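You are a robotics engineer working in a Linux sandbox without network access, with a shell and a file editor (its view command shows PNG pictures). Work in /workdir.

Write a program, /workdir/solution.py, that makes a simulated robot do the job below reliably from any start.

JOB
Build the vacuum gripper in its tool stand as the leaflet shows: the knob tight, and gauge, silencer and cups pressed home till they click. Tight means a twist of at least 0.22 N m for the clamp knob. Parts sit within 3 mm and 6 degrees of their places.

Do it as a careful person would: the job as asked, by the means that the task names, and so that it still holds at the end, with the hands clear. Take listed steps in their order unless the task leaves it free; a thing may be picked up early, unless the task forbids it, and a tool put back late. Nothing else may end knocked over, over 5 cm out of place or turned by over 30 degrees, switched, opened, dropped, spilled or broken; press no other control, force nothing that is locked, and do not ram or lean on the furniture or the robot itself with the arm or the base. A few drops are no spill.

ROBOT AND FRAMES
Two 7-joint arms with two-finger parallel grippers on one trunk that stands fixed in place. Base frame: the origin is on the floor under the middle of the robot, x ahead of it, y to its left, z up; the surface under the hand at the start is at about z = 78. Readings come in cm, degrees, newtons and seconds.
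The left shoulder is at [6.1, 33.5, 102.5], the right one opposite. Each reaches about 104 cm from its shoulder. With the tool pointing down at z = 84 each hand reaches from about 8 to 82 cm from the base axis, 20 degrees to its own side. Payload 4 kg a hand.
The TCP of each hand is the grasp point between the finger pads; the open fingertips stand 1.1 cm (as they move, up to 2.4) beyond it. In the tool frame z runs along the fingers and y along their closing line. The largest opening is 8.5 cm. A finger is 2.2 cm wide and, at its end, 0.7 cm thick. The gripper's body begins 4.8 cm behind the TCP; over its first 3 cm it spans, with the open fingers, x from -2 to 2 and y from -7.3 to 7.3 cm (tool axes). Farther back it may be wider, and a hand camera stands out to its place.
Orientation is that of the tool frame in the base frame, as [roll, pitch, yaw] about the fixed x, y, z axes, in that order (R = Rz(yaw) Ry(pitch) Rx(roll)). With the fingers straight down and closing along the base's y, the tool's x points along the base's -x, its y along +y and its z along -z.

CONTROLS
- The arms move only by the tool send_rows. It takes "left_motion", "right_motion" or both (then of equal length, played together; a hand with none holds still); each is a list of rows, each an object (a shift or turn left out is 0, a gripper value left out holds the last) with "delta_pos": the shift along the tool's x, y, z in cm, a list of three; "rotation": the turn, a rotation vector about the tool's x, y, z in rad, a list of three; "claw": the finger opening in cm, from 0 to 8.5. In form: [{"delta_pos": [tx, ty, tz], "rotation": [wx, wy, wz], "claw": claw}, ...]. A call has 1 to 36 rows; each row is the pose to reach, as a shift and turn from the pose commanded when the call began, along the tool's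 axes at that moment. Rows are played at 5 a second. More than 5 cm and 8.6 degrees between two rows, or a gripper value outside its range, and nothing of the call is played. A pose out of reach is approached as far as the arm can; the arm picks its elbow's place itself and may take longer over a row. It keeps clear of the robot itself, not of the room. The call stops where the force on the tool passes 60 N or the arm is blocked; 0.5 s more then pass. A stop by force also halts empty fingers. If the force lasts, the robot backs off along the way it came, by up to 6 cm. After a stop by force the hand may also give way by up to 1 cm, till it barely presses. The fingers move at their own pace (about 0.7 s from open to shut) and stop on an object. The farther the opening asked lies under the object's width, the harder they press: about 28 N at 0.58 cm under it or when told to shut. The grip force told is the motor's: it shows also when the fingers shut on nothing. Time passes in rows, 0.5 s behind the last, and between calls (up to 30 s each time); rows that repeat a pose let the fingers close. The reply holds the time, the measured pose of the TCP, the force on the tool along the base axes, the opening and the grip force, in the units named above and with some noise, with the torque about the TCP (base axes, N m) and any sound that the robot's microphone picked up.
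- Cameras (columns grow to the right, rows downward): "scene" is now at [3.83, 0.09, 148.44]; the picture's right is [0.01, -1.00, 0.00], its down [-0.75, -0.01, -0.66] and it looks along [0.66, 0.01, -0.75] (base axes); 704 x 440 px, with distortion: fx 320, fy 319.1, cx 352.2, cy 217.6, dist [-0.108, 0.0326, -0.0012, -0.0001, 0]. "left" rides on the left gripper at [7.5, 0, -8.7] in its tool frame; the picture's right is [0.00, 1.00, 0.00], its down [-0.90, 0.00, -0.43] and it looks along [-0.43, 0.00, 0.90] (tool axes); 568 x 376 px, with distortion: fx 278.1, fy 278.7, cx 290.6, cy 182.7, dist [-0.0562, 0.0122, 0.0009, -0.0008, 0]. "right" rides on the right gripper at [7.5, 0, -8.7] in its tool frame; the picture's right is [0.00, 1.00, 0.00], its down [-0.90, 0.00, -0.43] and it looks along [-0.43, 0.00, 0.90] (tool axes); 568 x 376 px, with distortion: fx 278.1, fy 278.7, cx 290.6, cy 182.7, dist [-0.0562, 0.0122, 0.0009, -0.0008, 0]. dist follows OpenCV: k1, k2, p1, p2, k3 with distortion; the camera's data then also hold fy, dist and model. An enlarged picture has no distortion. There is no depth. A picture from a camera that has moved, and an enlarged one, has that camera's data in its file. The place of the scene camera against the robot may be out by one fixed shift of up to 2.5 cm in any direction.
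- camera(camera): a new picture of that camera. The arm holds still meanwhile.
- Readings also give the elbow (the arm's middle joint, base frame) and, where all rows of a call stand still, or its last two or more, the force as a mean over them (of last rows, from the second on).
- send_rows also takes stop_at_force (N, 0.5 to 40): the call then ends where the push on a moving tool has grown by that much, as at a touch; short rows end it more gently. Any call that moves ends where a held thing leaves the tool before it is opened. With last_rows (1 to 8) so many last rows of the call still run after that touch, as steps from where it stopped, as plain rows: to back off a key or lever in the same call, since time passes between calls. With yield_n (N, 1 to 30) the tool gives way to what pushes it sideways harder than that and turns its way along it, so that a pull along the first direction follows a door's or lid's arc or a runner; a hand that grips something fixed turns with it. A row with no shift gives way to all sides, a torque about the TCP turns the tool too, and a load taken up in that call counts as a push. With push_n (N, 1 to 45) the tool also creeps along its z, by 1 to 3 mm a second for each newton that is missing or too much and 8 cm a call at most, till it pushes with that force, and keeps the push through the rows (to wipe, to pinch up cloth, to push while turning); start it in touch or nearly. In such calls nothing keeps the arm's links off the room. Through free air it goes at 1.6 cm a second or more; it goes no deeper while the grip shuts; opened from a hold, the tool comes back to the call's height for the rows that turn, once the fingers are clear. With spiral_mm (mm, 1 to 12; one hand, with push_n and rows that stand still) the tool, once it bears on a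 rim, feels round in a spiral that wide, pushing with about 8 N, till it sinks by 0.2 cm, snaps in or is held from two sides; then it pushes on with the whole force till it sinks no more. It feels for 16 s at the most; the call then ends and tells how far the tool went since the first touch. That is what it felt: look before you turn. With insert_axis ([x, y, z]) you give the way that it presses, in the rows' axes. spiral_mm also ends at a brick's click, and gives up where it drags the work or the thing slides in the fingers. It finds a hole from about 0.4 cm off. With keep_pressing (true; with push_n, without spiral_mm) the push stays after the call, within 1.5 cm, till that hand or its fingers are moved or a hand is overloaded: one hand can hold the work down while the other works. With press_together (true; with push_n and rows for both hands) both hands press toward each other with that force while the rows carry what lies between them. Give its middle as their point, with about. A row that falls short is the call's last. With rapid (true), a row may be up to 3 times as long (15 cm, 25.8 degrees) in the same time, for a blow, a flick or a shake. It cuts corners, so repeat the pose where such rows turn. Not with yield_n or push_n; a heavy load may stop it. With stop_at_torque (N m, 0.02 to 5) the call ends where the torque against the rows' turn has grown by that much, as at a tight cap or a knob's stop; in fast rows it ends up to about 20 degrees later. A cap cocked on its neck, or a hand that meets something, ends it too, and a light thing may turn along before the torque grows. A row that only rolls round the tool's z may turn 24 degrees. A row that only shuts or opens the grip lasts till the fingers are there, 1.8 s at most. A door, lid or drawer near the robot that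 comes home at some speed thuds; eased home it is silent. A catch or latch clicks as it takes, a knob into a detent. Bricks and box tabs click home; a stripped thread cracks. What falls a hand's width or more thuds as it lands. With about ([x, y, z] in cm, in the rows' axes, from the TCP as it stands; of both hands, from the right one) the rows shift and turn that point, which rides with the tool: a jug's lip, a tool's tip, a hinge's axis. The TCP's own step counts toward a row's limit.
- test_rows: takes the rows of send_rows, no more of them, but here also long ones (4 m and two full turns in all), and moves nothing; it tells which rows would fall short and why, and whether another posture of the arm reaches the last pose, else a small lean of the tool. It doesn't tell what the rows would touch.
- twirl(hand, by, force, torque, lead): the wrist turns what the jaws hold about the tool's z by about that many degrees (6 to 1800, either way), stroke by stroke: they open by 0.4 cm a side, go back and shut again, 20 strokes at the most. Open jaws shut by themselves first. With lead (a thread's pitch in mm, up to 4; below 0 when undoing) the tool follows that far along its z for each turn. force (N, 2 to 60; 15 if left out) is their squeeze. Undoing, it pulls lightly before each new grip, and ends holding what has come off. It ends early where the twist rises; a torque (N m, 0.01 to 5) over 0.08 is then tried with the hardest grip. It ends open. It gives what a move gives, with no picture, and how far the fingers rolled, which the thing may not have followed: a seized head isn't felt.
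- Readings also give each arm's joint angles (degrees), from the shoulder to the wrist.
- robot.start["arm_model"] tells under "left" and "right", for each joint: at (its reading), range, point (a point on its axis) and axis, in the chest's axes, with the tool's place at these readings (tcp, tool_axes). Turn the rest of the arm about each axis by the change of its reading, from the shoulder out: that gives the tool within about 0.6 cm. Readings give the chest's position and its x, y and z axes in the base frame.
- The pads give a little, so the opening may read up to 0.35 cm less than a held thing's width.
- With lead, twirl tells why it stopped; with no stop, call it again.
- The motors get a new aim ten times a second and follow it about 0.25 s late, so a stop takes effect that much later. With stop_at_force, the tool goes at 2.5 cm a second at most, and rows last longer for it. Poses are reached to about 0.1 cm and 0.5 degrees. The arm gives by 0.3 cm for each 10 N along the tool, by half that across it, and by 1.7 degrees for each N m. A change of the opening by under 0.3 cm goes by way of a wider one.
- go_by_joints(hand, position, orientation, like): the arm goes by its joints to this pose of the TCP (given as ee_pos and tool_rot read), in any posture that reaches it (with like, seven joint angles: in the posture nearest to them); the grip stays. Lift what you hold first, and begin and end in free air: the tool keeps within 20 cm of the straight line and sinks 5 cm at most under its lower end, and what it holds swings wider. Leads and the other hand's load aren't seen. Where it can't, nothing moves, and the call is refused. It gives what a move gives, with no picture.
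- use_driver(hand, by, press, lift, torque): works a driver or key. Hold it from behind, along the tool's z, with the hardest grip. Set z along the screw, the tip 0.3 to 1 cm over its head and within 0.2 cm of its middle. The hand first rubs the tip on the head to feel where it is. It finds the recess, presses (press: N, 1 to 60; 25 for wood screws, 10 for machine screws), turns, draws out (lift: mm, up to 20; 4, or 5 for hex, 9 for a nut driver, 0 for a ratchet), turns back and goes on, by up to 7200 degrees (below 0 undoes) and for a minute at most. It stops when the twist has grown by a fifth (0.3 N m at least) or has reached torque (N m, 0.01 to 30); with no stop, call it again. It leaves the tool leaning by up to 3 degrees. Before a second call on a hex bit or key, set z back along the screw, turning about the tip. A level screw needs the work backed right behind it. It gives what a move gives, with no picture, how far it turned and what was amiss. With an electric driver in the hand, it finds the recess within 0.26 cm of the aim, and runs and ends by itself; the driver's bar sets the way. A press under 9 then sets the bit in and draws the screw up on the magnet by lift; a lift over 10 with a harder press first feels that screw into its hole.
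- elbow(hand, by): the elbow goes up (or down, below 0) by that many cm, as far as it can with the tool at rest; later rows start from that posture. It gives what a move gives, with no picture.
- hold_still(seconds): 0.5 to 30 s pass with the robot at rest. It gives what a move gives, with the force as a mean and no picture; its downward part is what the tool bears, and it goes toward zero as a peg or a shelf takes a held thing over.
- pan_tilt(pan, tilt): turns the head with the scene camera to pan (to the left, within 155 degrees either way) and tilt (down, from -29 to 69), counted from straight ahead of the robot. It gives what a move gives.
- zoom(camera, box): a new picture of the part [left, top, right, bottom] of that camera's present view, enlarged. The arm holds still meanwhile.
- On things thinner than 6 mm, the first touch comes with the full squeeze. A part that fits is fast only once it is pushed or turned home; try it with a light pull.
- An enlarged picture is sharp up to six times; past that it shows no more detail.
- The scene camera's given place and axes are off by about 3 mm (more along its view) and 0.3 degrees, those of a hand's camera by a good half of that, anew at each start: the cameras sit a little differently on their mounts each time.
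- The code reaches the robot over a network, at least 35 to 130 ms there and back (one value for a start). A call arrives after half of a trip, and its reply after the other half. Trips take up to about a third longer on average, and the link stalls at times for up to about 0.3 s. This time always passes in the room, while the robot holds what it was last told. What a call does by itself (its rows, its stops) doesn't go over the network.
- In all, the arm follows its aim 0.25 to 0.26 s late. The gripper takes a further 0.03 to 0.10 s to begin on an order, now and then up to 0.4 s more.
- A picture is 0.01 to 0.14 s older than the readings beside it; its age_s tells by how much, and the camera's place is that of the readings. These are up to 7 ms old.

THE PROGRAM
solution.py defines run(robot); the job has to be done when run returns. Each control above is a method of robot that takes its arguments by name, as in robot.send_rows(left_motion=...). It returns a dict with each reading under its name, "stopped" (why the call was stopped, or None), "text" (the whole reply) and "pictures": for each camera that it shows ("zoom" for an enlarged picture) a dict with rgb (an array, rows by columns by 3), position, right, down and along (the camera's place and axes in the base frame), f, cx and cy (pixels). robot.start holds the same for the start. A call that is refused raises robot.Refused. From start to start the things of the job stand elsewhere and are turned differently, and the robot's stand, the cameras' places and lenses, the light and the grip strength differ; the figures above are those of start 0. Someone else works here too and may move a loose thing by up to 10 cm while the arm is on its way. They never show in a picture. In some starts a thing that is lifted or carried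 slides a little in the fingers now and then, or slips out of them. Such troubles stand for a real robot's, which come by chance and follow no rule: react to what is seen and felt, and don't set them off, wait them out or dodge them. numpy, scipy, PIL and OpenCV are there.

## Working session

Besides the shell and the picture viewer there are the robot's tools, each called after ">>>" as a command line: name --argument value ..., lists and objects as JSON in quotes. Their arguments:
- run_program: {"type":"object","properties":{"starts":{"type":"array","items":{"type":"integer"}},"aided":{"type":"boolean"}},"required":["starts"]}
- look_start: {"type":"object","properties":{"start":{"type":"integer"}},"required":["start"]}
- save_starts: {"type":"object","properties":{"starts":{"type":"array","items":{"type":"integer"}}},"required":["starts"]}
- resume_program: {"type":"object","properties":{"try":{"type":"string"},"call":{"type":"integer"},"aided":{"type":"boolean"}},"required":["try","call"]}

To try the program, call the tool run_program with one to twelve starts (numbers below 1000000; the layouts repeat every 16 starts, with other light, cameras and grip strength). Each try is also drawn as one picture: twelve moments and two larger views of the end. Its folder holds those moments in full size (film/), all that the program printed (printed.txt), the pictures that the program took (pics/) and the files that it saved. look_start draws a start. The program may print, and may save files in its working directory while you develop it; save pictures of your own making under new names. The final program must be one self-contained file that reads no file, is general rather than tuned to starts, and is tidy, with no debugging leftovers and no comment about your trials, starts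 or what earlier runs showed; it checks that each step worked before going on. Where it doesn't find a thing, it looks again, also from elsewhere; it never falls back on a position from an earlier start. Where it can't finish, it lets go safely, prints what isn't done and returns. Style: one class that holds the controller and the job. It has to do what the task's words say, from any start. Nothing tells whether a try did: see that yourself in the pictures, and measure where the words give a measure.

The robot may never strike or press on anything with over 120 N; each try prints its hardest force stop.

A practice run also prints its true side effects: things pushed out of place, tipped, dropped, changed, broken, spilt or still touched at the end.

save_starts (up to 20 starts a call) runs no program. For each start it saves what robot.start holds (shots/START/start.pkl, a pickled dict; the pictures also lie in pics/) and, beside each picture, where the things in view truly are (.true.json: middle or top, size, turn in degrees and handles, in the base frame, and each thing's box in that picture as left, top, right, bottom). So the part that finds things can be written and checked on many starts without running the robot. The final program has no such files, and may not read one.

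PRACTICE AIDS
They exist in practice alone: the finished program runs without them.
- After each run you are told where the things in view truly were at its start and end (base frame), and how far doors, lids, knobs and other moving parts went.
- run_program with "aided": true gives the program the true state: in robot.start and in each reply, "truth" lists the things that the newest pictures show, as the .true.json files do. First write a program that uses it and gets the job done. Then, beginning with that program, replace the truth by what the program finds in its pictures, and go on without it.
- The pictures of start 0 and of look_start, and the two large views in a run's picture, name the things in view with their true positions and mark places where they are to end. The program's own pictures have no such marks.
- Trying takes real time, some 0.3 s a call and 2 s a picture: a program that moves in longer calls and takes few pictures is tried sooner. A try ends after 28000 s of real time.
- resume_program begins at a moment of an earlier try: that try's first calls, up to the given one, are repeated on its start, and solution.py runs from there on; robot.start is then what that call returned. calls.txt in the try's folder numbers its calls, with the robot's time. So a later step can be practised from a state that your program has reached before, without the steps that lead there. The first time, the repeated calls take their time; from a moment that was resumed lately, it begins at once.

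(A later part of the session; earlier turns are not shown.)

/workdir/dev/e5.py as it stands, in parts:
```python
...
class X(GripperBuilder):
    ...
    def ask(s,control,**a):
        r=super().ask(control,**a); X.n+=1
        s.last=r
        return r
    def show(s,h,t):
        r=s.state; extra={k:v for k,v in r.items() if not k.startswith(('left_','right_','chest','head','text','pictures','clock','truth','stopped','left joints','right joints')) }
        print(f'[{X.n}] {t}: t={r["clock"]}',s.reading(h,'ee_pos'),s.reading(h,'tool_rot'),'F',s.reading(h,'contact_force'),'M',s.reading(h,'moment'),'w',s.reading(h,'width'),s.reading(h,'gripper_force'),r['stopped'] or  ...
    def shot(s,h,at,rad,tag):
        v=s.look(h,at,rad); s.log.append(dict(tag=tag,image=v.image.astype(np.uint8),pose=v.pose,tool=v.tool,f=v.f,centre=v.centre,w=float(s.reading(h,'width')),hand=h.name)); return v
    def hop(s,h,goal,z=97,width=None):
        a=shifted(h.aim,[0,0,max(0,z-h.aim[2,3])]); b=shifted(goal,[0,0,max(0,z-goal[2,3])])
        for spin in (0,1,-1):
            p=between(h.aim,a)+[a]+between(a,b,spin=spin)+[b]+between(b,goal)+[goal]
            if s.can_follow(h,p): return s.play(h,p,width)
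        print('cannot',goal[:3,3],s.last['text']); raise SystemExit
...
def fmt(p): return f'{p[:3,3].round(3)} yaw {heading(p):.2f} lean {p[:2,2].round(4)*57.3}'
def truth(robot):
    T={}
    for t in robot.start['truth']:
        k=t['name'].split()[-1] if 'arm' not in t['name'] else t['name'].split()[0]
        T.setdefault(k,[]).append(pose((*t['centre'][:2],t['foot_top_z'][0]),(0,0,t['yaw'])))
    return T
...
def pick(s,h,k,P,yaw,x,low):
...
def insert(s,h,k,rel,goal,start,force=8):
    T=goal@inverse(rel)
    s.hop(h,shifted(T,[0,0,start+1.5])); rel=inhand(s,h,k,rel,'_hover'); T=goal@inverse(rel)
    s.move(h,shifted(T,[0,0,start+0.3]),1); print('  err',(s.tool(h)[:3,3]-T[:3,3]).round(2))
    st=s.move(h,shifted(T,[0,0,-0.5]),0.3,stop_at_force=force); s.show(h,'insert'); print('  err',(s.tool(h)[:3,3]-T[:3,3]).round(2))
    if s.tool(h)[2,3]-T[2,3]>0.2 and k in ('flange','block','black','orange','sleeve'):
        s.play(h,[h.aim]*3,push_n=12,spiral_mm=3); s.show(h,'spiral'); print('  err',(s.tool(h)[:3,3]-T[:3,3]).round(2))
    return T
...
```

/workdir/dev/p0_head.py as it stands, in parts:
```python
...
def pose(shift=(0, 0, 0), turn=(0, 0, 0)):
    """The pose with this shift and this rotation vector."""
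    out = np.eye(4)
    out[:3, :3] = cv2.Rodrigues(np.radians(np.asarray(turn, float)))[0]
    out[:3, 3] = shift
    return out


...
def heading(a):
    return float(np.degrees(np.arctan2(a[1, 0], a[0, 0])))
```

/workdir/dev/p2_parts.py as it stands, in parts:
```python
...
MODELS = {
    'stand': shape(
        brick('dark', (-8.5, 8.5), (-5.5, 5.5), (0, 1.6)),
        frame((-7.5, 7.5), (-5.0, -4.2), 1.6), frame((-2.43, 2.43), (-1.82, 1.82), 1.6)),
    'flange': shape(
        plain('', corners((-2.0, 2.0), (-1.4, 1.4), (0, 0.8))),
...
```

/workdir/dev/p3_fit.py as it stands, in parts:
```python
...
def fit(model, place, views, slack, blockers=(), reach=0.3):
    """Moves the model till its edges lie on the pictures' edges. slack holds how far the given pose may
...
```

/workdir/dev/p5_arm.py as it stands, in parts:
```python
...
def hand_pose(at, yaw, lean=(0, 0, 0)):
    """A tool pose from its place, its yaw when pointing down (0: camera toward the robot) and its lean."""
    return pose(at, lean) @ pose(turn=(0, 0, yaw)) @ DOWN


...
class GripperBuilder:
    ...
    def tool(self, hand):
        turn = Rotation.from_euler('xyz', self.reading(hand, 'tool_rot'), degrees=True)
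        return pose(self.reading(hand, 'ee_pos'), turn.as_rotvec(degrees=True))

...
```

```bash
cd /workdir/dev; cat p0_head.py p1_shapes.py p2_parts.py
```

```text
"""Builds the vacuum gripper in its tool stand, step by step as the leaflet shows.

Lengths are in cm, angles in degrees, and poses are 4 x 4 matrices. Every part has a small solid
model. The models serve to find the parts in the hand cameras' pictures, to measure them to a
fraction of a millimetre, and to keep the hands clear of them.
"""
from functools import lru_cache
from types import SimpleNamespace as Bag

import cv2
import numpy as np
from scipy.spatial import ConvexHull, cKDTree
from scipy.spatial.transform import Rotation

# --------------------------------------------------------------------------------------- poses

UP = np.array([0.0, 0.0, 1.0])


def pose(shift=(0, 0, 0), turn=(0, 0, 0)):
    """The pose with this shift and this rotation vector."""
    out = np.eye(4)
    out[:3, :3] = cv2.Rodrigues(np.radians(np.asarray(turn, float)))[0]
    out[:3, 3] = shift
    return out


def inverse(a):
    out = np.eye(4)
    out[:3, :3] = a[:3, :3].T
    out[:3, 3] = -a[:3, :3].T @ a[:3, 3]
    return out


def carry(a, points):
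    return np.asarray(points, float) @ a[:3, :3].T + a[:3, 3]


def shifted(a, shift):
    out = a.copy()
    out[:3, 3] += shift
    return out


def turn_of(a):
    return Rotation.from_matrix(a[:3, :3]).as_rotvec(degrees=True)


def unit(v):
    return v / np.maximum(np.linalg.norm(v, axis=-1, keepdims=True), 1e-9)


def angle(u, v):
    return float(np.degrees(np.arccos(np.clip(unit(u) @ unit(v), -1, 1))))


def wrap(degrees):
    return (degrees + 180) % 360 - 180


def swing(u, v):
    """The shortest turn that brings direction u to direction v."""
    axis = np.cross(u, v)
    return pose(turn=unit(axis if np.linalg.norm(axis) > 1e-9 else np.array([1.0, 0, 0])) * angle(u, v))


def heading(a):
    return float(np.degrees(np.arctan2(a[1, 0], a[0, 0])))


# -------------------------------------------------------------------------------------- shapes


def circle(radius, z, at=(0, 0), count=24):
    a = (np.arange(count) + 0.5) * 2 * np.pi / count
    return np.c_[at[0] + radius * np.cos(a), at[1] + radius * np.sin(a), np.full(count, z)]


def ring(radius, z, at=(0, 0), faces=((0, 0), (0, 0))):
    """A round edge. Each row holds a point, its tangent, the length that it stands for and, for an edge
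    that shows only as an outline, the normals of its two faces (given here as outward and upward part)."""
    count = int(np.clip(radius * 40, 16, 72))
    points = circle(radius, z, at, count)
    outward = unit(points - [at[0], at[1], z])
    normals = [out * outward + up * UP for out, up in faces]
    return Bag(edges=np.c_[points, np.cross(UP, outward), np.full(count, 2 * np.pi * radius / count), *normals])


def line(a, b):
    a, b = np.array(a, float), np.array(b, float)
    length = np.linalg.norm(b - a)
    count = int(np.clip(length * 5, 3, 36))
    points = a + np.outer((np.arange(count) + 0.5) / count, b - a)
    return np.c_[points, np.tile((b - a) / length, (count, 1)), np.full(count, length / count), np.zeros((count, 6))]


def frame(xs, ys, z):
    """The four edges of a level rectangle."""
    c = [(xs[0], ys[0], z), (xs[1], ys[0], z), (xs[1], ys[1], z), (xs[0], ys[1], z)]
    return Bag(edges=np.vstack([line(c[i - 1], c[i]) for i in range(4)]))


def corners(xs, ys, zs):
    return np.array([(x, y, z) for x in xs for y in ys for z in zs], float)


def brick(colour, xs, ys, zs):
    uprights = [line((x, y, zs[0]), (x, y, zs[1])) for x in xs for y in ys]
    edges = np.vstack([frame(xs, ys, z).edges for z in zs] + uprights)
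    return Bag(colour=colour, corners=corners(xs, ys, zs), edges=edges)


def turned(colour, profile, at=(0, 0), rims=()):
    """A convex body of revolution from (radius, z) pairs; rims lists the pairs that are sharp edges."""
    flanks = [(*at, *a, *b) for a, b in zip(profile, profile[1:])]
    faces = [(0, -1)] + [(z1 - z0, r0 - r1) for _, _, r0, z0, r1, z1 in flanks] + [(0, 1)]
    rings = [ring(r, z, at) if i in rims else ring(r, z, at, faces[i:i + 2]) for i, (r, z) in enumerate(profile)]
    return Bag(colour=colour, corners=np.vstack([circle(r, z, at) for r, z in profile]), flanks=flanks,
               edges=np.vstack([r.edges for r in rings]))


def plain(colour, points):
    """A convex body that hides and blocks, but whose edges are not looked for."""
    return Bag(colour=colour, corners=np.asarray(points, float))


def paint(colour, points):
    return Bag(colour=colour, spots=np.asarray(points, float))


def planes_of(points):
    equations = ConvexHull(points).equations
    return equations[np.unique(equations.round(4), axis=0, return_index=True)[1]]


def skin_of(points, spacing):
    """Evenly strewn points on the hull of a convex body."""
    triangles = points[ConvexHull(points).simplices]
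    sides = triangles[:, 1:] - triangles[:, :1]
    areas = np.cumsum(np.linalg.norm(np.cross(sides[:, 0], sides[:, 1]), axis=1) / 2)
    count = max(int(areas[-1] / spacing ** 2), 8)
    which = np.searchsorted(areas, (np.arange(count) + 0.5) * areas[-1] / count)
    uv = np.outer(np.arange(1, count + 1), [0.7548777, 0.5698403]) % 1
    uv = np.where(uv.sum(1, keepdims=True) > 1, 1 - uv, uv)
    return triangles[which, 0] + np.einsum('nk,nkd->nd', uv, sides[which])


def shape(*pieces):
    """Joins bodies, edges and paint into one model."""
    bodies = [p for p in pieces if hasattr(p, 'corners')]
    hulls = [planes_of(b.corners) for b in bodies]
    skins = [(b.colour, skin_of(b.corners, 0.4)) for b in bodies]
    spots = skins + [(p.colour, p.spots) for p in pieces if hasattr(p, 'spots')]
    spots = [(colour, points) for colour, points in spots if colour]
    every = np.vstack([b.corners for b in bodies])
    middle = (every.min(0) + every.max(0)) / 2
    return Bag(planes=np.vstack(hulls), first=np.cumsum([0] + [len(h) for h in hulls[:-1]]),
               edges=np.vstack([getattr(p, 'edges', np.zeros((0, 13))) for p in pieces]),
               flanks=np.array([f for p in pieces for f in getattr(p, 'flanks', [])]).reshape(-1, 6),
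               spots=np.vstack([points for _, points in spots] + [np.zeros((0, 3))]),
               colours=np.array([colour for colour, points in spots for _ in points]),
               skin=np.vstack([points for _, points in skins] + [every[ConvexHull(every).vertices]]),
               corners=every, middle=middle, radius=np.linalg.norm(every - middle, axis=1).max(),
               top=every[:, 2].max())


def distance(model, points):
    """About how far the points (in the model's frame) are from it; below 0 inside."""
    heights = points @ model.planes[:, :3].T + model.planes[:, 3]
    return np.maximum.reduceat(heights, model.first, axis=1).min(1)


def hidden(model, eye, points, margin=-0.015):
    """Which points the model, grown by the margin, hides from the eye (all in the model's frame)."""
    normals = model.planes[:, :3].astype(np.float32)
    room = (margin - model.planes[:, 3] - normals @ eye).astype(np.float32)
    rate = (points - eye).astype(np.float32) @ normals.T
    share = room / np.where(np.abs(rate) < 1e-7, 1e-7, rate)
    enter = np.maximum.reduceat(np.where(rate < 0, share, 0), model.first, axis=1)
    leave = np.minimum.reduceat(np.where(rate >= 0, share, 1), model.first, axis=1)
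    return (np.maximum(enter, 0) < np.minimum(leave, 1)).any(1)


def edges_from(model, eye):
    """The model's edges and outlines that can be seen from the eye."""
    rays = model.edges[:, :3] - eye
    found = [model.edges[(rays * model.edges[:, 7:10]).sum(1) * (rays * model.edges[:, 10:]).sum(1) <= 0]]
    for x, y, r0, z0, r1, z1 in model.flanks:
        out, up = z1 - z0, r0 - r1
        cosine = (out * r0 - up * (eye[2] - z0)) / (out * np.hypot(eye[0] - x, eye[1] - y) + 1e-9)
        if abs(cosine) < 1:
            for a in np.arctan2(eye[1] - y, eye[0] - x) + np.arccos(cosine) * np.array([-1, 1]):
                found.append(line(*[(x + r * np.cos(a), y + r * np.sin(a), z) for r, z in ((r0, z0), (r1, z1))]))
    edges = np.vstack(found)
    return edges[~hidden(model, eye, edges[:, :3])]


MOUNT = pose((7.5, 0, -8.7), (0, -25.5, 0)) @ pose(turn=(0, 0, 90))


def pin(at, radius, tip, foot, neck, top):
    return turned('steel', [(radius, foot), (radius, neck), (tip, top)], at, rims=[0, 2])


def stem():
    return turned('steel', [(0.36, 0), (0.475, 0.2), (0.475, 1.0)])


def nipples():
    return [pin((x, 0), 0.42, 0.22, 1.4, 3.8, 4.2) for x in (-7.2, 7.2)]


MODELS = {
    'stand': shape(
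        brick('dark', (-8.5, 8.5), (-5.5, 5.5), (0, 1.6)),
        frame((-7.5, 7.5), (-5.0, -4.2), 1.6), frame((-2.43, 2.43), (-1.82, 1.82), 1.6)),
    'flange': shape(
        plain('', corners((-2.0, 2.0), (-1.4, 1.4), (0, 0.8))),
        turned('steel', [(2.8, 0.8), (2.8, 1.4)], rims=[0, 1]), pin((0, 0), 0.4, 0.3, 1.4, 6.6, 6.8),
        *[pin((x, 0), 0.25, 0.12, 1.4, 2.0, 2.3) for x in (-1.9, 1.9)]),
    'block': shape(
        brick('blue', (-7.2, 7.2), (-1.7, 1.7), (0, 2.4)), ring(0.455, 2.4),
        *[ring(0.3, 2.4, (x, 0)) for x in (-1.9, 1.9)],
        *[ring(r, 2.4, (x, 0)) for x in (-5.6, 5.6) for r in (0.58, 1.36)],
        *[pin((x, x), 0.22, 0.09, 2.4, 2.82, 3.08) for x in (-1.28, 1.28)]),
    'black': shape(
        brick('dark', (-8.5, -1.15), (-1.1, 1.1), (0, 1.4)), brick('dark', (1.15, 8.5), (-1.1, 1.1), (0, 1.4)),
        brick('dark', (-1.15, 1.15), (-1.1, 1.1), (0, 0.7)), ring(0.46, 0.7),
        *[ring(0.28, 1.4, (x, 0)) for x in (-1.81, 1.81)], *nipples()),
    'orange': shape(
        brick('orange', (-8.5, -1.15), (-1.1, 1.1), (0, 1.4)), brick('orange', (1.15, 8.5), (-1.1, 1.1), (0, 1.4)),
        brick('orange', (-1.15, 1.15), (-1.1, 1.1), (0.7, 1.4)), ring(0.46, 1.4), *nipples()),
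    'knob': shape(
        turned('red', [(0.9, 0), (0.9, 0.5)]),
        turned('red', [(1.69, 0.5), (1.69, 1.84), (1.64, 1.9)], rims=[2]), ring(0.435, 1.9)),
    'gauge': shape(
        stem(), plain('brass', np.vstack([circle(0.72, 1.0), circle(0.72, 2.6)])),
        turned('white', [(1.595, 2.6), (1.595, 3.95)], rims=[1]), ring(0.17, 3.99)),
    'silencer': shape(
        stem(), plain('brass', np.vstack([circle(0.85, 1.0), circle(0.85, 1.55)])),
        turned('brass', [(0.885, 1.55), (0.885, 3.8), (0.8, 4.0), (0.6, 4.15)])),
    'sleeve': shape(
        turned('brass', [(0.84, 0), (0.895, 0.06), (0.895, 1.74), (0.84, 1.8)], rims=[0, 3]),
        ring(0.475, 1.8), ring(0.475, 0)),
    'cup': shape(
        turned('green', [(0.88, 0), (0.88, 0.8)]),
        turned('green', [(0.88, 0.8), (1.35, 1.1), (1.35, 1.26), (1.0, 1.5)], rims=[1]),
        turned('green', [(1.0, 1.5), (1.45, 1.8), (1.45, 1.95), (1.1, 2.2)], rims=[1]),
        turned('green', [(1.1, 2.2), (1.647, 2.7)], rims=[1])),
}


def fingertip(width):
    """How far the fingertips stand beyond the TCP at this opening."""
    return np.sqrt(5.715 ** 2 - (width / 2 - 0.55) ** 2) - 3.28


@lru_cache(maxsize=None)
def hand_model(width, with_camera=True):
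    """The fingers, gripper body, wrist and camera in the tool frame."""
    inner, tip = width / 2, fingertip(width)
    pad = corners((-1.12, 1.12), (inner, inner + 0.75), (tip - 3.8, tip))
    back = np.vstack([corners((-0.75, 0.75), (inner + 0.7, inner + 1.3), (tip - 0.55,)),
                      corners((-0.75, 0.75), (inner + 0.7, inner + 1.6), (tip - 3.8,))])
    links = np.vstack([corners((-1.4, 1.4), (inner + 0.1, inner + 1.6), (tip - 3.9,)),
                       corners((-1.4, 1.4), (inner + 3.2,), (tip - 4.6,)),
                       corners((-1.95, 1.95), (0.5, 5.8 + 0.18 * width), (-6.5, -10.0))])
    bodies = [p * [1, side, 1] for p in (pad, back, links) for side in (-1, 1)]
    bodies.append(corners((-2.0, 2.0), (-3.0, 3.0), (-10.0, -4.8)))
    if with_camera:
        bodies += [np.vstack([circle(3.9, -10.5, count=12), circle(4.8, -14, count=12), circle(4.8, -33, count=12)]),
                   carry(MOUNT, corners((-2.2, 2.2), (-2.2, 2.2), (-3.2, 0.2))),
                   corners((2.0, 7.4), (-4.8, 4.8), (-17.5, -12.0))]
    return shape(*[plain('', b) for b in bodies])
```

```bash
cd /workdir/dev; cat p3_fit.py p5_arm.py e5.py
```

```text
# ------------------------------------------------------------------------------------ pictures


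def view_of(picture):
    """A picture without distortion, with its camera and its colour gradients."""
    axes = Rotation.from_matrix(np.c_[picture['right'], picture['down'], picture['along']])
    image = cv2.GaussianBlur(picture['rgb'].astype(np.float32), (0, 0), 0.8)
    slopes = [cv2.Scharr(image, -1, 1, 0) / 32, cv2.Scharr(image, -1, 0, 1) / 32]
    return Bag(pose=pose(picture['position'], axes.as_rotvec(degrees=True)), f=picture['f'], image=image,
               centre=np.array([picture['cx'], picture['cy']]), size=np.array(image.shape[1::-1]), slopes=slopes,
               grain=1.5 * float(np.median(np.linalg.norm(slopes[0][::4, ::4], axis=2))), blockers=[])


def project(view, points):
    local = carry(inverse(view.pose), points)
    return view.centre + view.f * local[..., :2] / np.maximum(local[..., 2:], 0.1)


def sample(image, pixels):
    """The image's values at an (n, m, 2) array of pixels; 0 outside of it."""
    return cv2.remap(image, pixels.astype(np.float32), None, cv2.INTER_LINEAR)


def in_sight(view, points, blockers):
    """Which points are in the picture and behind none of the blockers, given as (model, pose)."""
    pixels = project(view, points)
    seen = ((pixels > 4) & (pixels < view.size - 5)).all(1)
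    for model, place in view.blockers + blockers:
        back = inverse(place)
        eye, local = carry(back, view.pose[:3, 3]), carry(back, points)
        rays = unit(local - eye)
        near = seen & (np.linalg.norm(np.cross(rays, model.middle - eye), axis=1) < model.radius + 0.1)
        if near.any():
            seen[near] = ~hidden(model, eye, local[near], 0.0)
    return seen


def visible_edges(model, place, view, blockers):
    edges = edges_from(model, carry(inverse(place), view.pose[:3, 3]))
    return edges[in_sight(view, carry(place, edges[:, :3]), blockers)]


def match_edges(edges, place, view, reach):
    """Seeks each edge point within reach (cm) across its edge. Gives the offsets found (cm), their
    weights, and the direction in space along which each offset lies."""
    points = carry(place, edges[:, :3])
    tangents = edges[:, 3:6] @ place[:3, :3].T
    pixels = project(view, points)
    along = project(view, points + 0.01 * tangents) - pixels
    across = unit(along) @ np.array([[0, 1], [-1, 0]])
    local = carry(inverse(view.pose), points)
    scale = view.f / local[:, 2]
    span = max(reach * scale.mean(), 1.6)
    steps = np.arange(-np.ceil(2 * span) - 1, np.ceil(2 * span) + 2) / 2
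    slopes = [sample(image, pixels[:, None] + steps[:, None] * across[:, None]) for image in view.slopes]
    a, b = across[:, :1, None], across[:, 1:, None]
    strength = np.linalg.norm(slopes[0] * a + slopes[1] * b, axis=2)
    aslant = np.linalg.norm(slopes[1] * a - slopes[0] * b, axis=2)
    low, mid, high = strength[:, :-2], strength[:, 1:-1], strength[:, 2:]
    clear = np.maximum(mid - 1.5 * aslant[:, 1:-1] - view.grain, 0)
    merit = (mid >= low) * (mid > high) * clear / (clear + 4)
    rows = np.arange(len(edges))
    best = (merit * np.exp(-(steps[1:-1] / span) ** 2)).argmax(1)
    low, mid, high = low[rows, best], mid[rows, best], high[rows, best]
    offset = steps[best + 1] + 0.25 * (high - low) / np.maximum(2 * mid - low - high, 1e-6)
    ways = np.c_[across, -(across * local[:, :2]).sum(1) / local[:, 2]] @ view.pose[:3, :3].T
    length = edges[:, 6] * np.linalg.norm(along, axis=1) / (0.01 * scale)
    return Bag(points=points, ways=ways, offset=offset / scale, merit=merit[rows, best], length=length,
               span=span / scale.mean(), pixel=1 / scale.mean())


def equations(match, about):
    """Weighted linear equations of the match for a small shift and turn (radians) in the frame about."""
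    ways = match.ways @ about[:3, :3]
    rows = np.c_[ways, np.cross(carry(inverse(about), match.points), ways)]
    trust = match.merit * match.length / (1 + (match.offset / (0.35 * match.span)) ** 2) ** 2
    weight = np.sqrt(trust) / (0.004 + 0.5 * match.pixel)
    return rows * weight[:, None], match.offset * weight


def agreement(matches):
    """The share of the edges' length that was found where the model has it."""
    found = sum((m.length * np.minimum(m.merit * 3, 1) * (np.abs(m.offset) < 0.015 + m.pixel)).sum() for m in matches)
    return found / max(sum(m.length.sum() for m in matches), 3.0)


def fit(model, place, views, slack, blockers=(), reach=0.3):
    """Moves the model till its edges lie on the pictures' edges. slack holds how far the given pose may
    be off: three shifts and three turns about the model's middle, along the model's axes."""
    centre = pose(model.middle)
    stiffness = 1 / np.r_[slack[:3], np.radians(slack[3:])]
    first = place
    for level in np.geomspace(reach, 0.03, 4):
        edges = [visible_edges(model, place, view, list(blockers)) for view in views]
        for _ in range(3):
            matches = [match_edges(e, place, v, level) for e, v in zip(edges, views) if len(e)]
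            back = inverse(place @ centre) @ first @ centre
            system = [equations(m, place @ centre) for m in matches]
            system.append((np.diag(stiffness), stiffness * np.r_[back[:3, 3], np.radians(turn_of(back))]))
            step = np.linalg.lstsq(*[np.concatenate(s) for s in zip(*system)], rcond=None)[0]
            place = place @ centre @ pose(step[:3], np.degrees(step[3:])) @ inverse(centre)
    return place, agreement(matches)


def fit_mount(model, place, views, mount):
    """Fits a thing's pose and the camera's mount on the hand together, from views at several hand poses."""
    stiffness = 1 / np.r_[5, 5, 1, np.radians([0.1, 0.1, 20]), 0.15, 0.15, 0.15, np.radians([0.2, 0.2, 0.2])]
    first = place
    for level in np.repeat(np.geomspace(0.6, 0.04, 6), 3):
        system, matches = [], []
        for view in views:
            view.pose = view.tool @ mount
            edges = visible_edges(model, place, view, [])
            if len(edges):
                matches.append(match_edges(edges, place, view, level))
                rows, offsets = equations(matches[-1], place)
                system.append((np.c_[rows, -equations(matches[-1], view.pose)[0]], offsets))
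        backs = inverse(place) @ first, inverse(mount) @ MOUNT
        back = np.concatenate([np.r_[b[:3, 3], np.radians(turn_of(b))] for b in backs])
        system.append((np.diag(stiffness), stiffness * back))
        step = np.linalg.lstsq(*[np.concatenate(s) for s in zip(*system)], rcond=None)[0]
        place, mount = place @ pose(step[:3], np.degrees(step[3:6])), mount @ pose(step[6:9], np.degrees(step[9:]))
    return place, mount, [agreement([m]) for m in matches]


# ----------------------------------------------------------------------------------------- robot

DOWN = np.diag([-1.0, 1.0, -1.0, 1.0])
SIDE = {'left': 1, 'right': -1}
UPPER_ARM, FOREARM, WRIST = 42.1, 31.5, 31.0


def hand_pose(at, yaw, lean=(0, 0, 0)):
    """A tool pose from its place, its yaw when pointing down (0: camera toward the robot) and its lean."""
    return pose(at, lean) @ pose(turn=(0, 0, yaw)) @ DOWN


def hand_terms(tool):
    """The reverse of hand_pose, as one vector: place, yaw, lean."""
    lean = swing(-UP, tool[:3, 2])
    return np.r_[tool[:3, 3], heading(inverse(lean) @ tool @ DOWN), turn_of(lean)]


def between(a, b, step=4.5, turn=8.0, spin=0):
    """Poses from a (left out) to b; spin adds so many whole turns of the wrist."""
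    start, change = hand_terms(a), hand_terms(b) - hand_terms(a)
    change[3] = wrap(change[3]) + 360 * spin
    count = int(max(np.linalg.norm(change[:3]) / step, np.hypot(change[3], np.linalg.norm(change[4:])) / turn)) + 1
    return [hand_pose(t[:3], t[3], t[4:]) for t in start + np.outer(np.arange(1, count + 1) / count, change)]


def row(origin, goal):
    step = inverse(origin) @ goal
    return {'delta_pos': step[:3, 3].tolist(), 'rotation': np.radians(turn_of(step)).tolist()}


class GripperBuilder:
    """Drives the two arms through the job."""

    def __init__(self, robot):
        self.robot = robot
        self.state = robot.start
        self.hands = {}
        for name in SIDE:
            shoulder = np.add(self.state['chest position'], self.state['arm_model'][name]['point'][1])
            self.hands[name] = Bag(name=name, shoulder=shoulder, mount=MOUNT, calibrated=False, samples=1,
                                   width=8.5, load=None, grip=None)
            self.hands[name].aim = self.tool(self.hands[name])
        self.floor = 78.0
        self.things = []
        self.clutter = np.zeros((0, 3))
        self.heard = ''

    # ---- readings and moves

    def ask(self, control, **arguments):
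        reply = getattr(self.robot, control)(**arguments)
        if 'clock' in reply and 'left_ee_pos' in reply:
            self.state = reply
        return reply

    def reading(self, hand, name):
        return np.array(self.state[f'{hand.name}_{name}'], float)

    def tool(self, hand):
        turn = Rotation.from_euler('xyz', self.reading(hand, 'tool_rot'), degrees=True)
        return pose(self.reading(hand, 'ee_pos'), turn.as_rotvec(degrees=True))

    def resync(self, hand):
        """Estimates the commanded pose from the measured one and from how far the arm gives."""
        tool = self.tool(hand)
        force = self.reading(hand, 'contact_force') @ tool[:3, :3]
        give = -force * [0.015, 0.015, 0.038] if np.linalg.norm(force) > 3 else np.zeros(3)
        hand.aim, hand.samples = tool @ pose(give), 0

    def play(self, hand, poses, width=None, **options):
        """Sends the poses as rows. Gives the reason if the call was stopped."""
        poses = list(poses)
        while poses:
            rows = [row(hand.aim, p) for p in poses[:36]]
            count = next((i for i, r in enumerate(rows) if np.linalg.norm(r['rotation']) > 2.9), len(rows))
            if width is not None:
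                hand.width = float(np.clip(width, 0, 8.5))
                rows[0]['claw'] = hand.width
            reply = self.ask('send_rows', **{f'{hand.name}_motion': rows[:count]}, **options)
            hand.aim, poses = poses[count - 1], poses[count:]
            error = inverse(hand.aim) @ self.tool(hand)
            astray = np.linalg.norm(error[:3, 3]) > 0.5 or np.linalg.norm(turn_of(error)) > 1.5
            if reply['stopped'] or astray or 'push_n' in options:
                self.resync(hand)
            elif np.linalg.norm(self.reading(hand, 'contact_force')) < 3:
                hand.samples = min(hand.samples + 1, 6)
                hand.aim = hand.aim @ pose(error[:3, 3] / hand.samples, turn_of(error) / hand.samples)
            if reply['stopped']:
                return reply['stopped']
        return None

    def move(self, hand, goal, step=4.5, width=None, **options):
        return self.play(hand, between(hand.aim, goal, step) + [goal], width, **options)

    def set_fingers(self, hand, width):
        self.play(hand, [hand.aim], width)

    def can_follow(self, hand, poses):
        """Asks the robot whether the arm can pass through these poses."""
        picks = np.unique(np.linspace(0, len(poses) - 1, min(len(poses), 30)).round().astype(int))
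        try:
            reply = self.ask('test_rows', **{f'{hand.name}_motion': [row(hand.aim, poses[i]) for i in picks]})
        except self.robot.Refused:
            return False
        return 'fall short' not in reply['text']

    # ---- pictures

    def look(self, hand, at=None, radius=None, box=None):
        """An enlarged picture by the hand's camera, of a ball around a point or of a box in its view."""
        camera = self.state['pictures'].get(hand.name) or self.robot.start['pictures'][hand.name]
        size = np.array(camera['rgb'].shape[1::-1])
        tool = self.tool(hand)
        if box is None:
            local = carry(inverse(tool @ hand.mount), at)
            middle = np.array([camera['cx'], camera['cy']]) + camera['f'] * local[:2] / local[2]
            half = size / 2 * np.clip(2 * camera['f'] * radius / local[2] / size[1], 1 / 6, 1)
            middle = np.clip(middle, half, size - half)
            box = np.r_[middle - half, middle + half]
        picture = self.ask('zoom', camera=hand.name, box=[float(b) for b in box])['pictures']['zoom']
        view = view_of(picture)
        tool[:3, :3] = view.pose[:3, :3] @ MOUNT[:3, :3].T
        view.tool, view.pose = tool, tool @ hand.mount
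        view.blockers = [(hand_model(round(float(self.reading(hand, 'width')), 1), False), tool)]
        return view


import pickle, time
class X(GripperBuilder):
    n=0
    def ask(s,control,**a):
        r=super().ask(control,**a); X.n+=1
        s.last=r
        return r
    def show(s,h,t):
        r=s.state; extra={k:v for k,v in r.items() if not k.startswith(('left_','right_','chest','head','text','pictures','clock','truth','stopped','left joints','right joints')) }
        print(f'[{X.n}] {t}: t={r["clock"]}',s.reading(h,'ee_pos'),s.reading(h,'tool_rot'),'F',s.reading(h,'contact_force'),'M',s.reading(h,'moment'),'w',s.reading(h,'width'),s.reading(h,'gripper_force'),r['stopped'] or '',extra or '')
    def shot(s,h,at,rad,tag):
        v=s.look(h,at,rad); s.log.append(dict(tag=tag,image=v.image.astype(np.uint8),pose=v.pose,tool=v.tool,f=v.f,centre=v.centre,w=float(s.reading(h,'width')),hand=h.name)); return v
    def hop(s,h,goal,z=97,width=None):
        a=shifted(h.aim,[0,0,max(0,z-h.aim[2,3])]); b=shifted(goal,[0,0,max(0,z-goal[2,3])])
        for spin in (0,1,-1):
            p=between(h.aim,a)+[a]+between(a,b,spin=spin)+[b]+between(b,goal)+[goal]
            if s.can_follow(h,p): return s.play(h,p,width)
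        print('cannot',goal[:3,3],s.last['text']); raise SystemExit
    def calibrate(s,h,stand,yaws):
        V=[]
        for (yaw,tilt,d) in yaws:
            T=hand_pose((0,0,0),yaw)@pose(turn=(0,-tilt,0)); T[:3,3]=stand[:3,3]+[0,0,1.6]-carry(T@MOUNT,[0,0,d])
            s.hop(h,T,z=90); V.append(s.shot(h,stand[:3,3],8.5,'cal'))
        p,h.mount,sc=fit_mount(MODELS['stand'],stand,V,MOUNT)
        print('cal',h.name,h.mount[:3,3].round(3),turn_of(inverse(MOUNT)@h.mount).round(2),p[:3,3].round(3),round(heading(p),2),np.round(sc,2))
        return p
def fmt(p): return f'{p[:3,3].round(3)} yaw {heading(p):.2f} lean {p[:2,2].round(4)*57.3}'
def truth(robot):
    T={}
    for t in robot.start['truth']:
        k=t['name'].split()[-1] if 'arm' not in t['name'] else t['name'].split()[0]
        T.setdefault(k,[]).append(pose((*t['centre'][:2],t['foot_top_z'][0]),(0,0,t['yaw'])))
    return T
WID={'flange':.8,'block':3.4,'black':2.2,'orange':2.2,'knob':3.4,'gauge':3.2,'silencer':1.8,'sleeve':1.8,'cup':3.3}
def pick(s,h,k,P,yaw,x,low):
    m=MODELS[k]; tip=fingertip(WID[k]); rnd=k in('knob','gauge','silencer','sleeve','cup')
    G=lambda P: hand_pose(carry(P,[x,0,low+tip]),yaw if rnd else heading(P)+yaw)
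    s.hop(h,shifted(G(P),[0,0,6+(2 if k=='flange' else 0)]),width=WID[k]+(1.2 if k!='flange' else 2))
    v=s.shot(h,carry(P,m.middle),m.radius+0.7,k+'_pre')
    P,sc=fit(m,P,[v],[1,1,.3,.1,.1,1e-3 if rnd else 5]); print(k,'seen',fmt(P),round(sc,2))
    g=G(P)
    s.move(h,shifted(g,[0,0,2.5])); s.move(h,g,0.5,stop_at_force=6); s.show(h,'down')
    s.set_fingers(h,0); s.show(h,'shut')
    rel=inverse(s.tool(h))@P
    s.move(h,shifted(g,[0,0,3]),1.0); s.show(h,'lift')
    return rel
def inhand(s,h,k,rel,tag):
    m=MODELS[k]; rnd=k in('knob','gauge','silencer','sleeve','cup')
    v=s.shot(h,carry(s.tool(h)@rel,m.middle),m.radius+0.5,k+tag)
    q,sc=fit(m,v.tool@rel,[v],[.3,.3,.3,3,3,1e-3 if rnd else 5]); r2=inverse(v.tool)@q
    print(k,'in hand',fmt(DOWN@rel),'->',fmt(DOWN@r2),round(sc,2)); return r2
def insert(s,h,k,rel,goal,start,force=8):
    T=goal@inverse(rel)
    s.hop(h,shifted(T,[0,0,start+1.5])); rel=inhand(s,h,k,rel,'_hover'); T=goal@inverse(rel)
    s.move(h,shifted(T,[0,0,start+0.3]),1); print('  err',(s.tool(h)[:3,3]-T[:3,3]).round(2))
    st=s.move(h,shifted(T,[0,0,-0.5]),0.3,stop_at_force=force); s.show(h,'insert'); print('  err',(s.tool(h)[:3,3]-T[:3,3]).round(2))
    if s.tool(h)[2,3]-T[2,3]>0.2 and k in ('flange','block','black','orange','sleeve'):
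        s.play(h,[h.aim]*3,push_n=12,spiral_mm=3); s.show(h,'spiral'); print('  err',(s.tool(h)[:3,3]-T[:3,3]).round(2))
    return T
def release(s,h,k,goal):
    m=MODELS[k]; rnd=k in('knob','gauge','silencer','sleeve','cup')
    s.move(h,s.tool(h)); s.set_fingers(h,WID[k]+1); s.move(h,shifted(h.aim,[0,0,7]),1.5); s.show(h,'released')
    v=s.shot(h,carry(goal,m.middle),m.radius+0.7,k+'_post')
    P,sc=fit(m,goal,[v],[1,1,.3,1,1,1e-3 if rnd else 5],blockers=s.built); print(k,'placed',fmt(inverse(goal)@P),round(sc,2)); s.built.append((m,P))
    pickle.dump(dict(log=s.log,built=[p for _,p in s.built],mounts={n:x.mount for n,x in s.hands.items()}),open('state.pkl','wb'))
    return P
def run(robot):
    np.set_printoptions(suppress=True)
    s=X(robot); s.log=[]; T=truth(robot); L,R=s.hands['left'],s.hands['right']
    s.hop(L,hand_pose((40,35,108),20))
    stand=s.calibrate(R,T['stand'][0],[(0,15,28),(-60,0,19),(-150,0,19),(-240,0,19),(-240,-15,30)])
    s.hop(R,hand_pose((40,-35,108),-40))
    stand=s.calibrate(L,T['stand'][0],[(0,15,28),(60,0,19),(150,0,19),(240,0,19),(240,-15,30)])
    s.built=[(MODELS['stand'],stand)]
    rel=pick(s,L,'flange',T['flange'][0],180,0,2.8); goal=stand@pose((0,0,0.8),(0,0,180 if wrap(heading(stand)-heading(T['flange'][0]))>90 else 0))
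    insert(s,L,'flange',rel,goal,0.8); F=release(s,L,'flange',goal)
    if abs(wrap(heading(F)-heading(stand)))>90: F=F@pose(turn=(0,0,180))
    F=pose(F[:3,3],(0,0,heading(F)))
    rel=pick(s,L,'block',T['block'][0],180,0,0.5); goal=F@pose((0,0,1.4))
    insert(s,L,'block',rel,goal,5.4); B=release(s,L,'block',goal); B=pose(B[:3,3],(0,0,heading(B)))
    rel=pick(s,L,'black',T['black'][0],180,0,0.15); goal=B@pose((0,0,2.4),(0,0,45))
    insert(s,L,'black',rel,goal,3.0); K=release(s,L,'black',goal); K=pose(K[:3,3],(0,0,heading(K)))
    rel=pick(s,L,'orange',T['orange'][0],180,-2.9,0.25); goal=K@pose((0,0,0),(0,0,90))
    insert(s,L,'orange',rel,goal,3.0); O=release(s,L,'orange',goal)
```

```bash
cd /workdir; cat runs/007_start8/printed.txt | cut -c1-260; ls runs/007_start8 runs/007_start8/film; cat dev/util.py; cat mont.py; tail -5 runs/007_start8/calls.txt | cut -c1-200
```

```text
cal right [ 7.5   -0.013 -8.712] [-0.26 -0.21  0.22] [58.944  1.626 77.998] 25.2 [0.72 0.94 0.9  0.94 0.93]
cal left [ 7.627 -0.062 -8.732] [-0.13  0.03 -0.08] [58.963  1.626 77.931] 25.4 [0.85 0.95 0.85 0.9  0.89]
flange seen [54.791 17.33  78.297] yaw -89.89 lean [-0.  0.] 0.93
[39] down: t=52.6 [54.77 17.35 83.35] [180.   -0.1 -89.9] F [ 0.2  0.1 -0.3] M [-0.01  0.01  0.  ] w 2.8 0.1  
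[40] shut: t=53.7 [54.82 17.35 83.37] [180.   -0.1 -89.9] F [0.7 1.3 0.7] M [-0.01  0.    0.  ] w 0.78 39.8  
[41] lift: t=55.3 [54.83 17.44 86.58] [180.   -0.1 -89.9] F [-0.7  0.3 -1. ] M [-0.01 -0.01  0.01] w 0.78 40.1  
flange in hand [-0.011  0.029 -5.073] yaw -179.99 lean [-0.09741  0.     ] -> [-0.007 -0.009 -5.09 ] yaw -179.88 lean [-0.37818  0.68187] 0.83
  err [-0.05 -0.    1.14]
[46] insert: t=62.9 [59.    1.59 83.79] [ 179.4   -0.2 -154.6] F [-0.7 -0.5 -0.1] M [ 0.03 -0.02  0.04] w 0.78 39.4 stopped in row 7 (left hand): the force on the tool changed by as much as was asked; the commanded pose now lies on the row's line, as far along
  err [-0.04 -0.01 -0.03]
[49] released: t=66.5 [58.97  1.59 90.84] [ 179.4   -0.2 -154.6] F [ 0.3 -0.5  0.1] M [0.01 0.01 0.01] w 1.76 0.1  
flange placed [ 0.037  0.003 -0.092] yaw -0.03 lean [-0.14898 -0.06303] 0.98
block seen [55.094 29.774 78.396] yaw -109.49 lean [-0.01146 -0.02865] 0.94
[55] down: t=73.2 [55.06 29.79 81.16] [ 179.9   -0.1 -109.2] F [0.  0.1 0.6] M [-0.02 -0.02 -0.01] w 4.55 0.1  
[56] shut: t=74.4 [55.08 29.77 81.15] [ 179.9   -0.1 -109.2] F [-0.6 -0.6  0.8] M [ 0.17 -0.03 -0.01] w 3.4 40.3  
[57] lift: t=75.9 [55.02 29.87 84.21] [ 180.    -0.1 -109.2] F [-0.1  0.2 -2.3] M [ 0.    0.   -0.01] w 3.4 39.8  
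block in hand [ 0.014 -0.017 -2.754] yaw 179.71 lean [-0.13179  0.09741] -> [ 0.001 -0.04  -2.723] yaw 179.55 lean [-0.27504  0.69906] 0.91
  err [-0.01  0.21  5.74]
[62] insert: t=87.7 [59.03  1.62 82.98] [179.2  -0.3  26. ] F [ 0.3 -0.9 -2.1] M [-0.02  0.01 -0.03] w 3.4 40.1 stopped in row 22 (left hand): the force on the tool changed by as much as was asked; the commanded pose now lies on the row's line, as far along as
  err [0.1  0.02 0.22]
[63] spiral: t=104.9 [59.    1.74 82.97] [179.2  -1.   25.3] F [0.7 0.  5. ] M [0.03 0.17 0.03] w 3.4 39.8  {'the left tool went since the first touch': [-0.05, 0.11, 0.0]}
  err [0.07 0.14 0.21]
[66] released: t=109.0 [58.98  1.83 89.79] [179.3  -1.   26.2] F [-0.4  0.5 -0.5] M [ 0.04  0.01 -0.01] w 4.37 0.1  
block placed [0.082 0.121 0.181] yaw 0.77 lean [ 0.29223 -0.01146] 0.98
black seen [68.307 26.464 78.354] yaw -89.77 lean [-0.      -0.01146] 0.95
[72] down: t=117.2 [68.27 26.44 80.8 ] [180.   -0.2 -89.6] F [0.3 0.1 0.6] M [0. 0. 0.] w 3.36 0.1  
[73] shut: t=118.3 [68.27 26.44 80.83] [180.   -0.2 -89.6] F [-0.5 -0.9  0.1] M [-0.02 -0.01  0.02] w 2.21 40.4  
[74] lift: t=119.9 [68.32 26.28 83.82] [180.   -0.2 -89.6] F [ 1.2 -0.7 -1.2] M [0.01 0.02 0.02] w 2.21 39.6  
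black in hand [ 0.033 -0.037 -2.476] yaw 179.83 lean [-0.21201  0.     ] -> [ 0.021 -0.006 -2.455] yaw 179.97 lean [-0.24066 -0.02292] 0.85
  err [-0.12 -0.03  3.09]
[79] insert: t=130.9 [59.02  1.73 85.04] [180.   -0.2  71.2] F [-0.2  1.   4.6] M [-0.01  0.06 -0.02] w 2.21 39.6  
  err [ 0.05 -0.03 -0.04]
[82] released: t=134.6 [58.88  1.67 92.06] [-179.9   -0.2   71.2] F [-0.4  0.1  0. ] M [-0.03 -0.03 -0.02] w 3.17 0.0  
black placed [-0.014 -0.052 -0.046] yaw 0.12 lean [ 0.05157 -0.12606] 0.81
orange seen [61.592 26.564 78.255] yaw -89.79 lean [-0.       0.00573] 0.92
[88] down: t=144.3 [61.51 29.42 80.91] [180.    0.1 -89.9] F [-0.3  0.   0.3] M [ 0.04 -0.01 -0.01] w 3.43 0.0  
[89] shut: t=145.4 [61.63 29.44 80.95] [180.    0.1 -89.9] F [0.5 1.2 0.4] M [0.   0.   0.07] w 2.2 40.3  
[90] lift: t=146.8 [61.53 29.29 83.79] [179.9   0.1 -89.9] F [-0.1  0.5 -1.9] M [ 0.04 -0.02 -0.01] w 2.2 40.2  
orange in hand [-2.88   0.043 -2.69 ] yaw -179.89 lean [0.10887 0.     ] -> [-2.914 -0.012 -2.628] yaw 179.90 lean [0.02292 0.34953] 0.87
  err [ 0.08 -0.02  3.37]
[95] insert: t=156.2 [61.87  0.76 85.8 ] [179.6  -0.1 161.4] F [ 1.3 -0.3  0.8] M [-0.03 -0.03 -0.01] w 2.2 39.5 stopped in row 13 (left hand): the force on the tool changed by as much as was asked; the commanded pose now lies on the row's line, as far along a
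  err [ 0.11 -0.03  0.6 ]
[96] spiral: t=173.9 [61.71  0.72 85.14] [-179.5   -0.7  161.7] F [-1.   0.   6.3] M [0.05 0.06 0.03] w 2.2 40.2  {'the left tool went since the first touch': [-0.08, -0.03, -0.01]}
  err [-0.05 -0.07 -0.06]
[99] released: t=178.4 [61.69  0.87 91.77] [180.   -0.5 161.7] F [0.1 0.5 0.5] M [-0.02  0.   -0.01] w 3.29 0.0  
orange placed [ 0.058  0.134 -0.041] yaw 0.54 lean [-0.24066  0.05157] 0.89
runs/007_start8:
calls.txt
film
film.png
pics
printed.txt
solution.py
state.pkl

runs/007_start8/film:
00_0s.png
01_13s.png
02_26s.png
03_41s.png
04_55s.png
05_67s.png
06_73s.png
07_88s.png
08_114s.png
09_135s.png
10_152s.png
11_179s.png
import pickle, glob, sys, os
sys.path.insert(0,'/workdir')
from mont import montage
def load_src(*names):
    g={}
    exec(compile(''.join(open(f'/workdir/dev/{n}.py').read() for n in names),'src','exec'),g)
    return g
import numpy as np, cv2
from types import SimpleNamespace as Bag
def mkview(pic, corr=np.eye(4)):
    T=np.eye(4); R=np.c_[pic['right'],pic['down'],pic['along']]; u,_,v=np.linalg.svd(R); T[:3,:3]=u@v; T[:3,3]=pic['position']
    img=cv2.GaussianBlur(pic['rgb'].astype(np.float32),(0,0),0.8)
    sl=[cv2.Scharr(img,-1,1,0)/32,cv2.Scharr(img,-1,0,1)/32]
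    return Bag(raw=T,pose=T@corr,f=pic['f'],centre=np.array([pic['cx'],pic['cy']]),size=np.array(img.shape[1::-1]),rgb=pic['rgb'],slopes=sl,grain=1.0,blockers=[])
def overlay(g,model,place,view,blockers=(),crop=True,size=420,img=None):
    e=g['visible_edges'](model,place,view,list(blockers))
    px=g['project'](view,g['carry'](place,e[:,:3])) if len(e) else np.zeros((0,2))
    im=view.rgb if img is None else img
    allp=g['project'](view,g['carry'](place,model.corners))
    lo=np.clip(allp.min(0)-15,0,view.size-20).astype(int); hi=np.clip(allp.max(0)+15,lo+20,view.size).astype(int)
    if not crop: lo=np.array([0,0]); hi=view.size
    k=size/max(hi-lo)
    im=cv2.resize(np.ascontiguousarray(im[lo[1]:hi[1],lo[0]:hi[0]]),None,fx=k,fy=k,interpolation=cv2.INTER_CUBIC)
    for p in (px-lo+0.5)*k-0.5: cv2.circle(im,(int(p[0]*16),int(p[1]*16)),14,(255,0,255),-1,cv2.LINE_AA,4)
    return im
import sys, numpy as np
from PIL import Image, ImageDraw
def montage(ims, cols, out, labels=None, scale=1):
    ims=[Image.fromarray(i) if isinstance(i,np.ndarray) else (Image.open(i).convert('RGB') if isinstance(i,str) else i) for i in ims]
    if scale!=1: ims=[i.resize((int(i.width*scale),int(i.height*scale)),Image.LANCZOS) for i in ims]
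    w=max(i.width for i in ims);h=max(i.height for i in ims)
    rows=(len(ims)+cols-1)//cols
    M=Image.new('RGB',(w*cols,h*rows))
    d=ImageDraw.Draw(M)
    for k,i in enumerate(ims):
        M.paste(i,((k%cols)*w,(k//cols)*h))
        if labels: d.text(((k%cols)*w+3,(k//cols)*h+3),str(labels[k]),fill=(255,0,255))
    M.save(out)
if __name__=='__main__':
    montage(sys.argv[4:],int(sys.argv[2]),sys.argv[1],[a.split('/')[-1] for a in sys.argv[4:]],float(sys.argv[3]))
96 173.9 s send_rows
97 174.9 s send_rows
98 176.7 s send_rows
99 178.4 s send_rows
100 178.5 s zoom
```

View /workdir/start0/pics/000_scene.png

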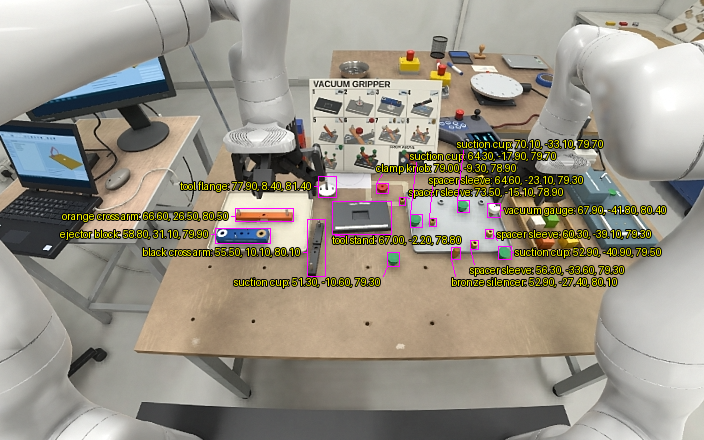

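```bash
cd /workdir/dev; python3 - <<'E'
s=open('e5.py').read()
base=s[:s.index('def run(robot):')]
open('ex.py','w').write(base)
E
cat > e6.py <<'E'
def restore(robot,f):
    np.set_printoptions(suppress=True)
    s=X(robot); s.log=[]; st=pickle.load(open(f,'rb'))
    for n in s.hands: s.hands[n].mount=st['mounts'][n]
    s.built=[(MODELS[k],p) for k,p in zip(['stand','flange','block','black','orange','knob','gauge','silencer']+['sleeve']*4+['cup']*4,st['built'])]
    return s
def run(robot):
    import json
    s=restore(robot,'/workdir/runs/007_start8/state.pkl'); L,R=s.hands['left'],s.hands['right']
    robot.start['pictures']=pickle.load(open('/workdir/shots/8/start.pkl','rb'))['pictures']
    T=truth(Bag(start={'truth':TRUTH}))
    s.hop(L,hand_pose((40,35,108),20))
    F=s.built[1][1]; O=s.built[4][1]
    rel=pick(s,R,'knob',T['knob'][0],-180,0,0.6)
    goal=pose((*F[:2,3],84.0))@pose(turn=(0,0,heading(T['knob'][0])))
    Tt=insert(s,R,'knob',rel,goal,1.6,force=5)
    s.shot(R,goal[:3,3],3,'k0')
    for i in range(4):
        r=s.ask('twirl',hand='right',by=720,force=15,torque=0.35,lead=1.25); s.show(R,'twirl'); print(r['text'])
        v=s.shot(R,goal[:3,3],3,'k1'); P,sc=fit(MODELS['knob'],v.tool@rel,[v],[.1,.1,.5,1,1,1e-3]); print(fmt(P),sc)
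        if r['stopped']: break
    pickle.dump(dict(log=s.log,built=[p for _,p in s.built]+[P],mounts={n:x.mount for n,x in s.hands.items()}),open('state.pkl','wb'))
E
ls ../shots/8 ../shots/8/pics; python3 -c "
import json;d=json.load(open('/workdir/shots/8/pics/000_scene.true.json'));print(type(d), d if isinstance(d,dict) else d[:20])" | cut -c1-3500
```

```text
../shots/8:
pics
start.pkl

../shots/8/pics:
000_left.json
000_left.png
000_left.true.json
000_right.json
000_right.png
000_right.true.json
000_scene.json
000_scene.png
000_scene.true.json
<class 'dict'> {'time_s': 0.0, 'things': [{'name': 'tool stand', 'centre': [58.9, 1.6, 78.8], 'size': [17.0, 11.0, 1.6], 'yaw': 25.0, 'tilt': 0, 'foot_top_z': [78.0, 79.6], 'box': [314, 201, 382, 266]}, {'name': 'tool flange', 'centre': [54.8, 17.3, 81.8], 'size': [5.6, 5.6, 6.8], 'yaw': -90.0, 'tilt': 0, 'foot_top_z': [78.4, 85.2], 'box': [271, 227, 294, 253]}, {'name': 'ejector block', 'centre': [55.1, 29.8, 79.9], 'size': [14.4, 3.4, 3.1], 'yaw': -110.0, 'tilt': 0, 'foot_top_z': [78.4, 81.5], 'box': [203, 225, 262, 257]}, {'name': 'black cross arm', 'centre': [68.3, 26.5, 80.5], 'size': [17.0, 2.2, 4.2], 'yaw': -90.0, 'tilt': 0, 'foot_top_z': [78.4, 82.6], 'box': [224, 195, 281, 208]}, {'name': 'orange cross arm', 'centre': [61.6, 26.5, 80.5], 'size': [17.0, 2.2, 4.2], 'yaw': -90.0, 'tilt': 0, 'foot_top_z': [78.4, 82.6], 'box': [217, 212, 284, 227]}, {'name': 'spacer sleeve', 'centre': [62.2, -29.3, 79.3], 'size': [1.8, 1.7, 1.8], 'yaw': -149.0, 'tilt': 0, 'foot_top_z': [78.4, 80.2], 'box': [461, 216, 470, 226]}, {'name': 'spacer sleeve', 'centre': [48.2, -10.0, 78.9], 'size': [1.8, 1.7, 1.8], 'yaw': -51.0, 'tilt': 0, 'foot_top_z': [78.0, 79.8], 'box': [392, 262, 400, 272]}, {'name': 'spacer sleeve', 'centre': [50.6, -42.1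, 79.3], 'size': [1.8, 1.7, 1.8], 'yaw': 91.0, 'tilt': 0, 'foot_top_z': [78.4, 80.2], 'box': [521, 252, 531, 262]}, {'name': 'spacer sleeve', 'centre': [60.9, -34.3, 79.3], 'size': [1.8, 1.7, 1.8], 'yaw': 98.0, 'tilt': 0, 'foot_top_z': [78.4, 80.2], 'box': [481, 220, 490, 229]}, {'name': 'clamp knob', 'centre': [74.5, 3.7, 79.0], 'size': [3.4, 3.2, 1.9], 'yaw': 176.0, 'tilt': 1, 'foot_top_z': [78.0, 79.9], 'box': [334, 181, 346, 192]}, {'name': 'vacuum gauge', 'centre': [67.0, -22.4, 80.4], 'size': [3.2, 3.2, 4.0], 'yaw': 103.0, 'tilt': 0, 'foot_top_z': [78.4, 82.3], 'box': [432, 195, 445, 210]}, {'name': 'bronze silencer', 'centre': [57.1, -29.2, 80.5], 'size': [1.8, 1.8, 4.2], 'yaw': 103.0, 'tilt': 0, 'foot_top_z': [78.4, 82.5], 'box': [466, 226, 476, 240]}, {'name': 'suction cup', 'centre': [64.3, -12.4, 79.3], 'size': [3.3, 3.3, 2.7], 'yaw': 128.0, 'tilt': 0, 'foot_top_z': [78.0, 80.7], 'box': [395, 206, 407, 220]}, {'name': 'suction cup', 'centre': [78.5, -20.0, 79.3], 'size': [3.3, 3.3, 2.7], 'yaw': -42.0, 'tilt': 0, 'foot_top_z': [78.0, 80.7], 'box': [418, 170, 429, 183]}, {'name': 'suction cup', 'centre': [66.1, -34.8, 79.7], 'size': [3.3, 3.3, 2.7], 'yaw': -127.0, 'tilt': 0, 'foot_top_z': [78.4, 81.1], 'box': [478, 201, 491, 214]}, {'name': 'suction cup', 'centre': [71.2, -29.2, 79.7], 'size': [3.3, 3.3, 2.7], 'yaw': 101.0, 'tilt': 0, 'foot_top_z': [78.4, 81.1], 'box': [454, 187, 466, 201]}]}
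```

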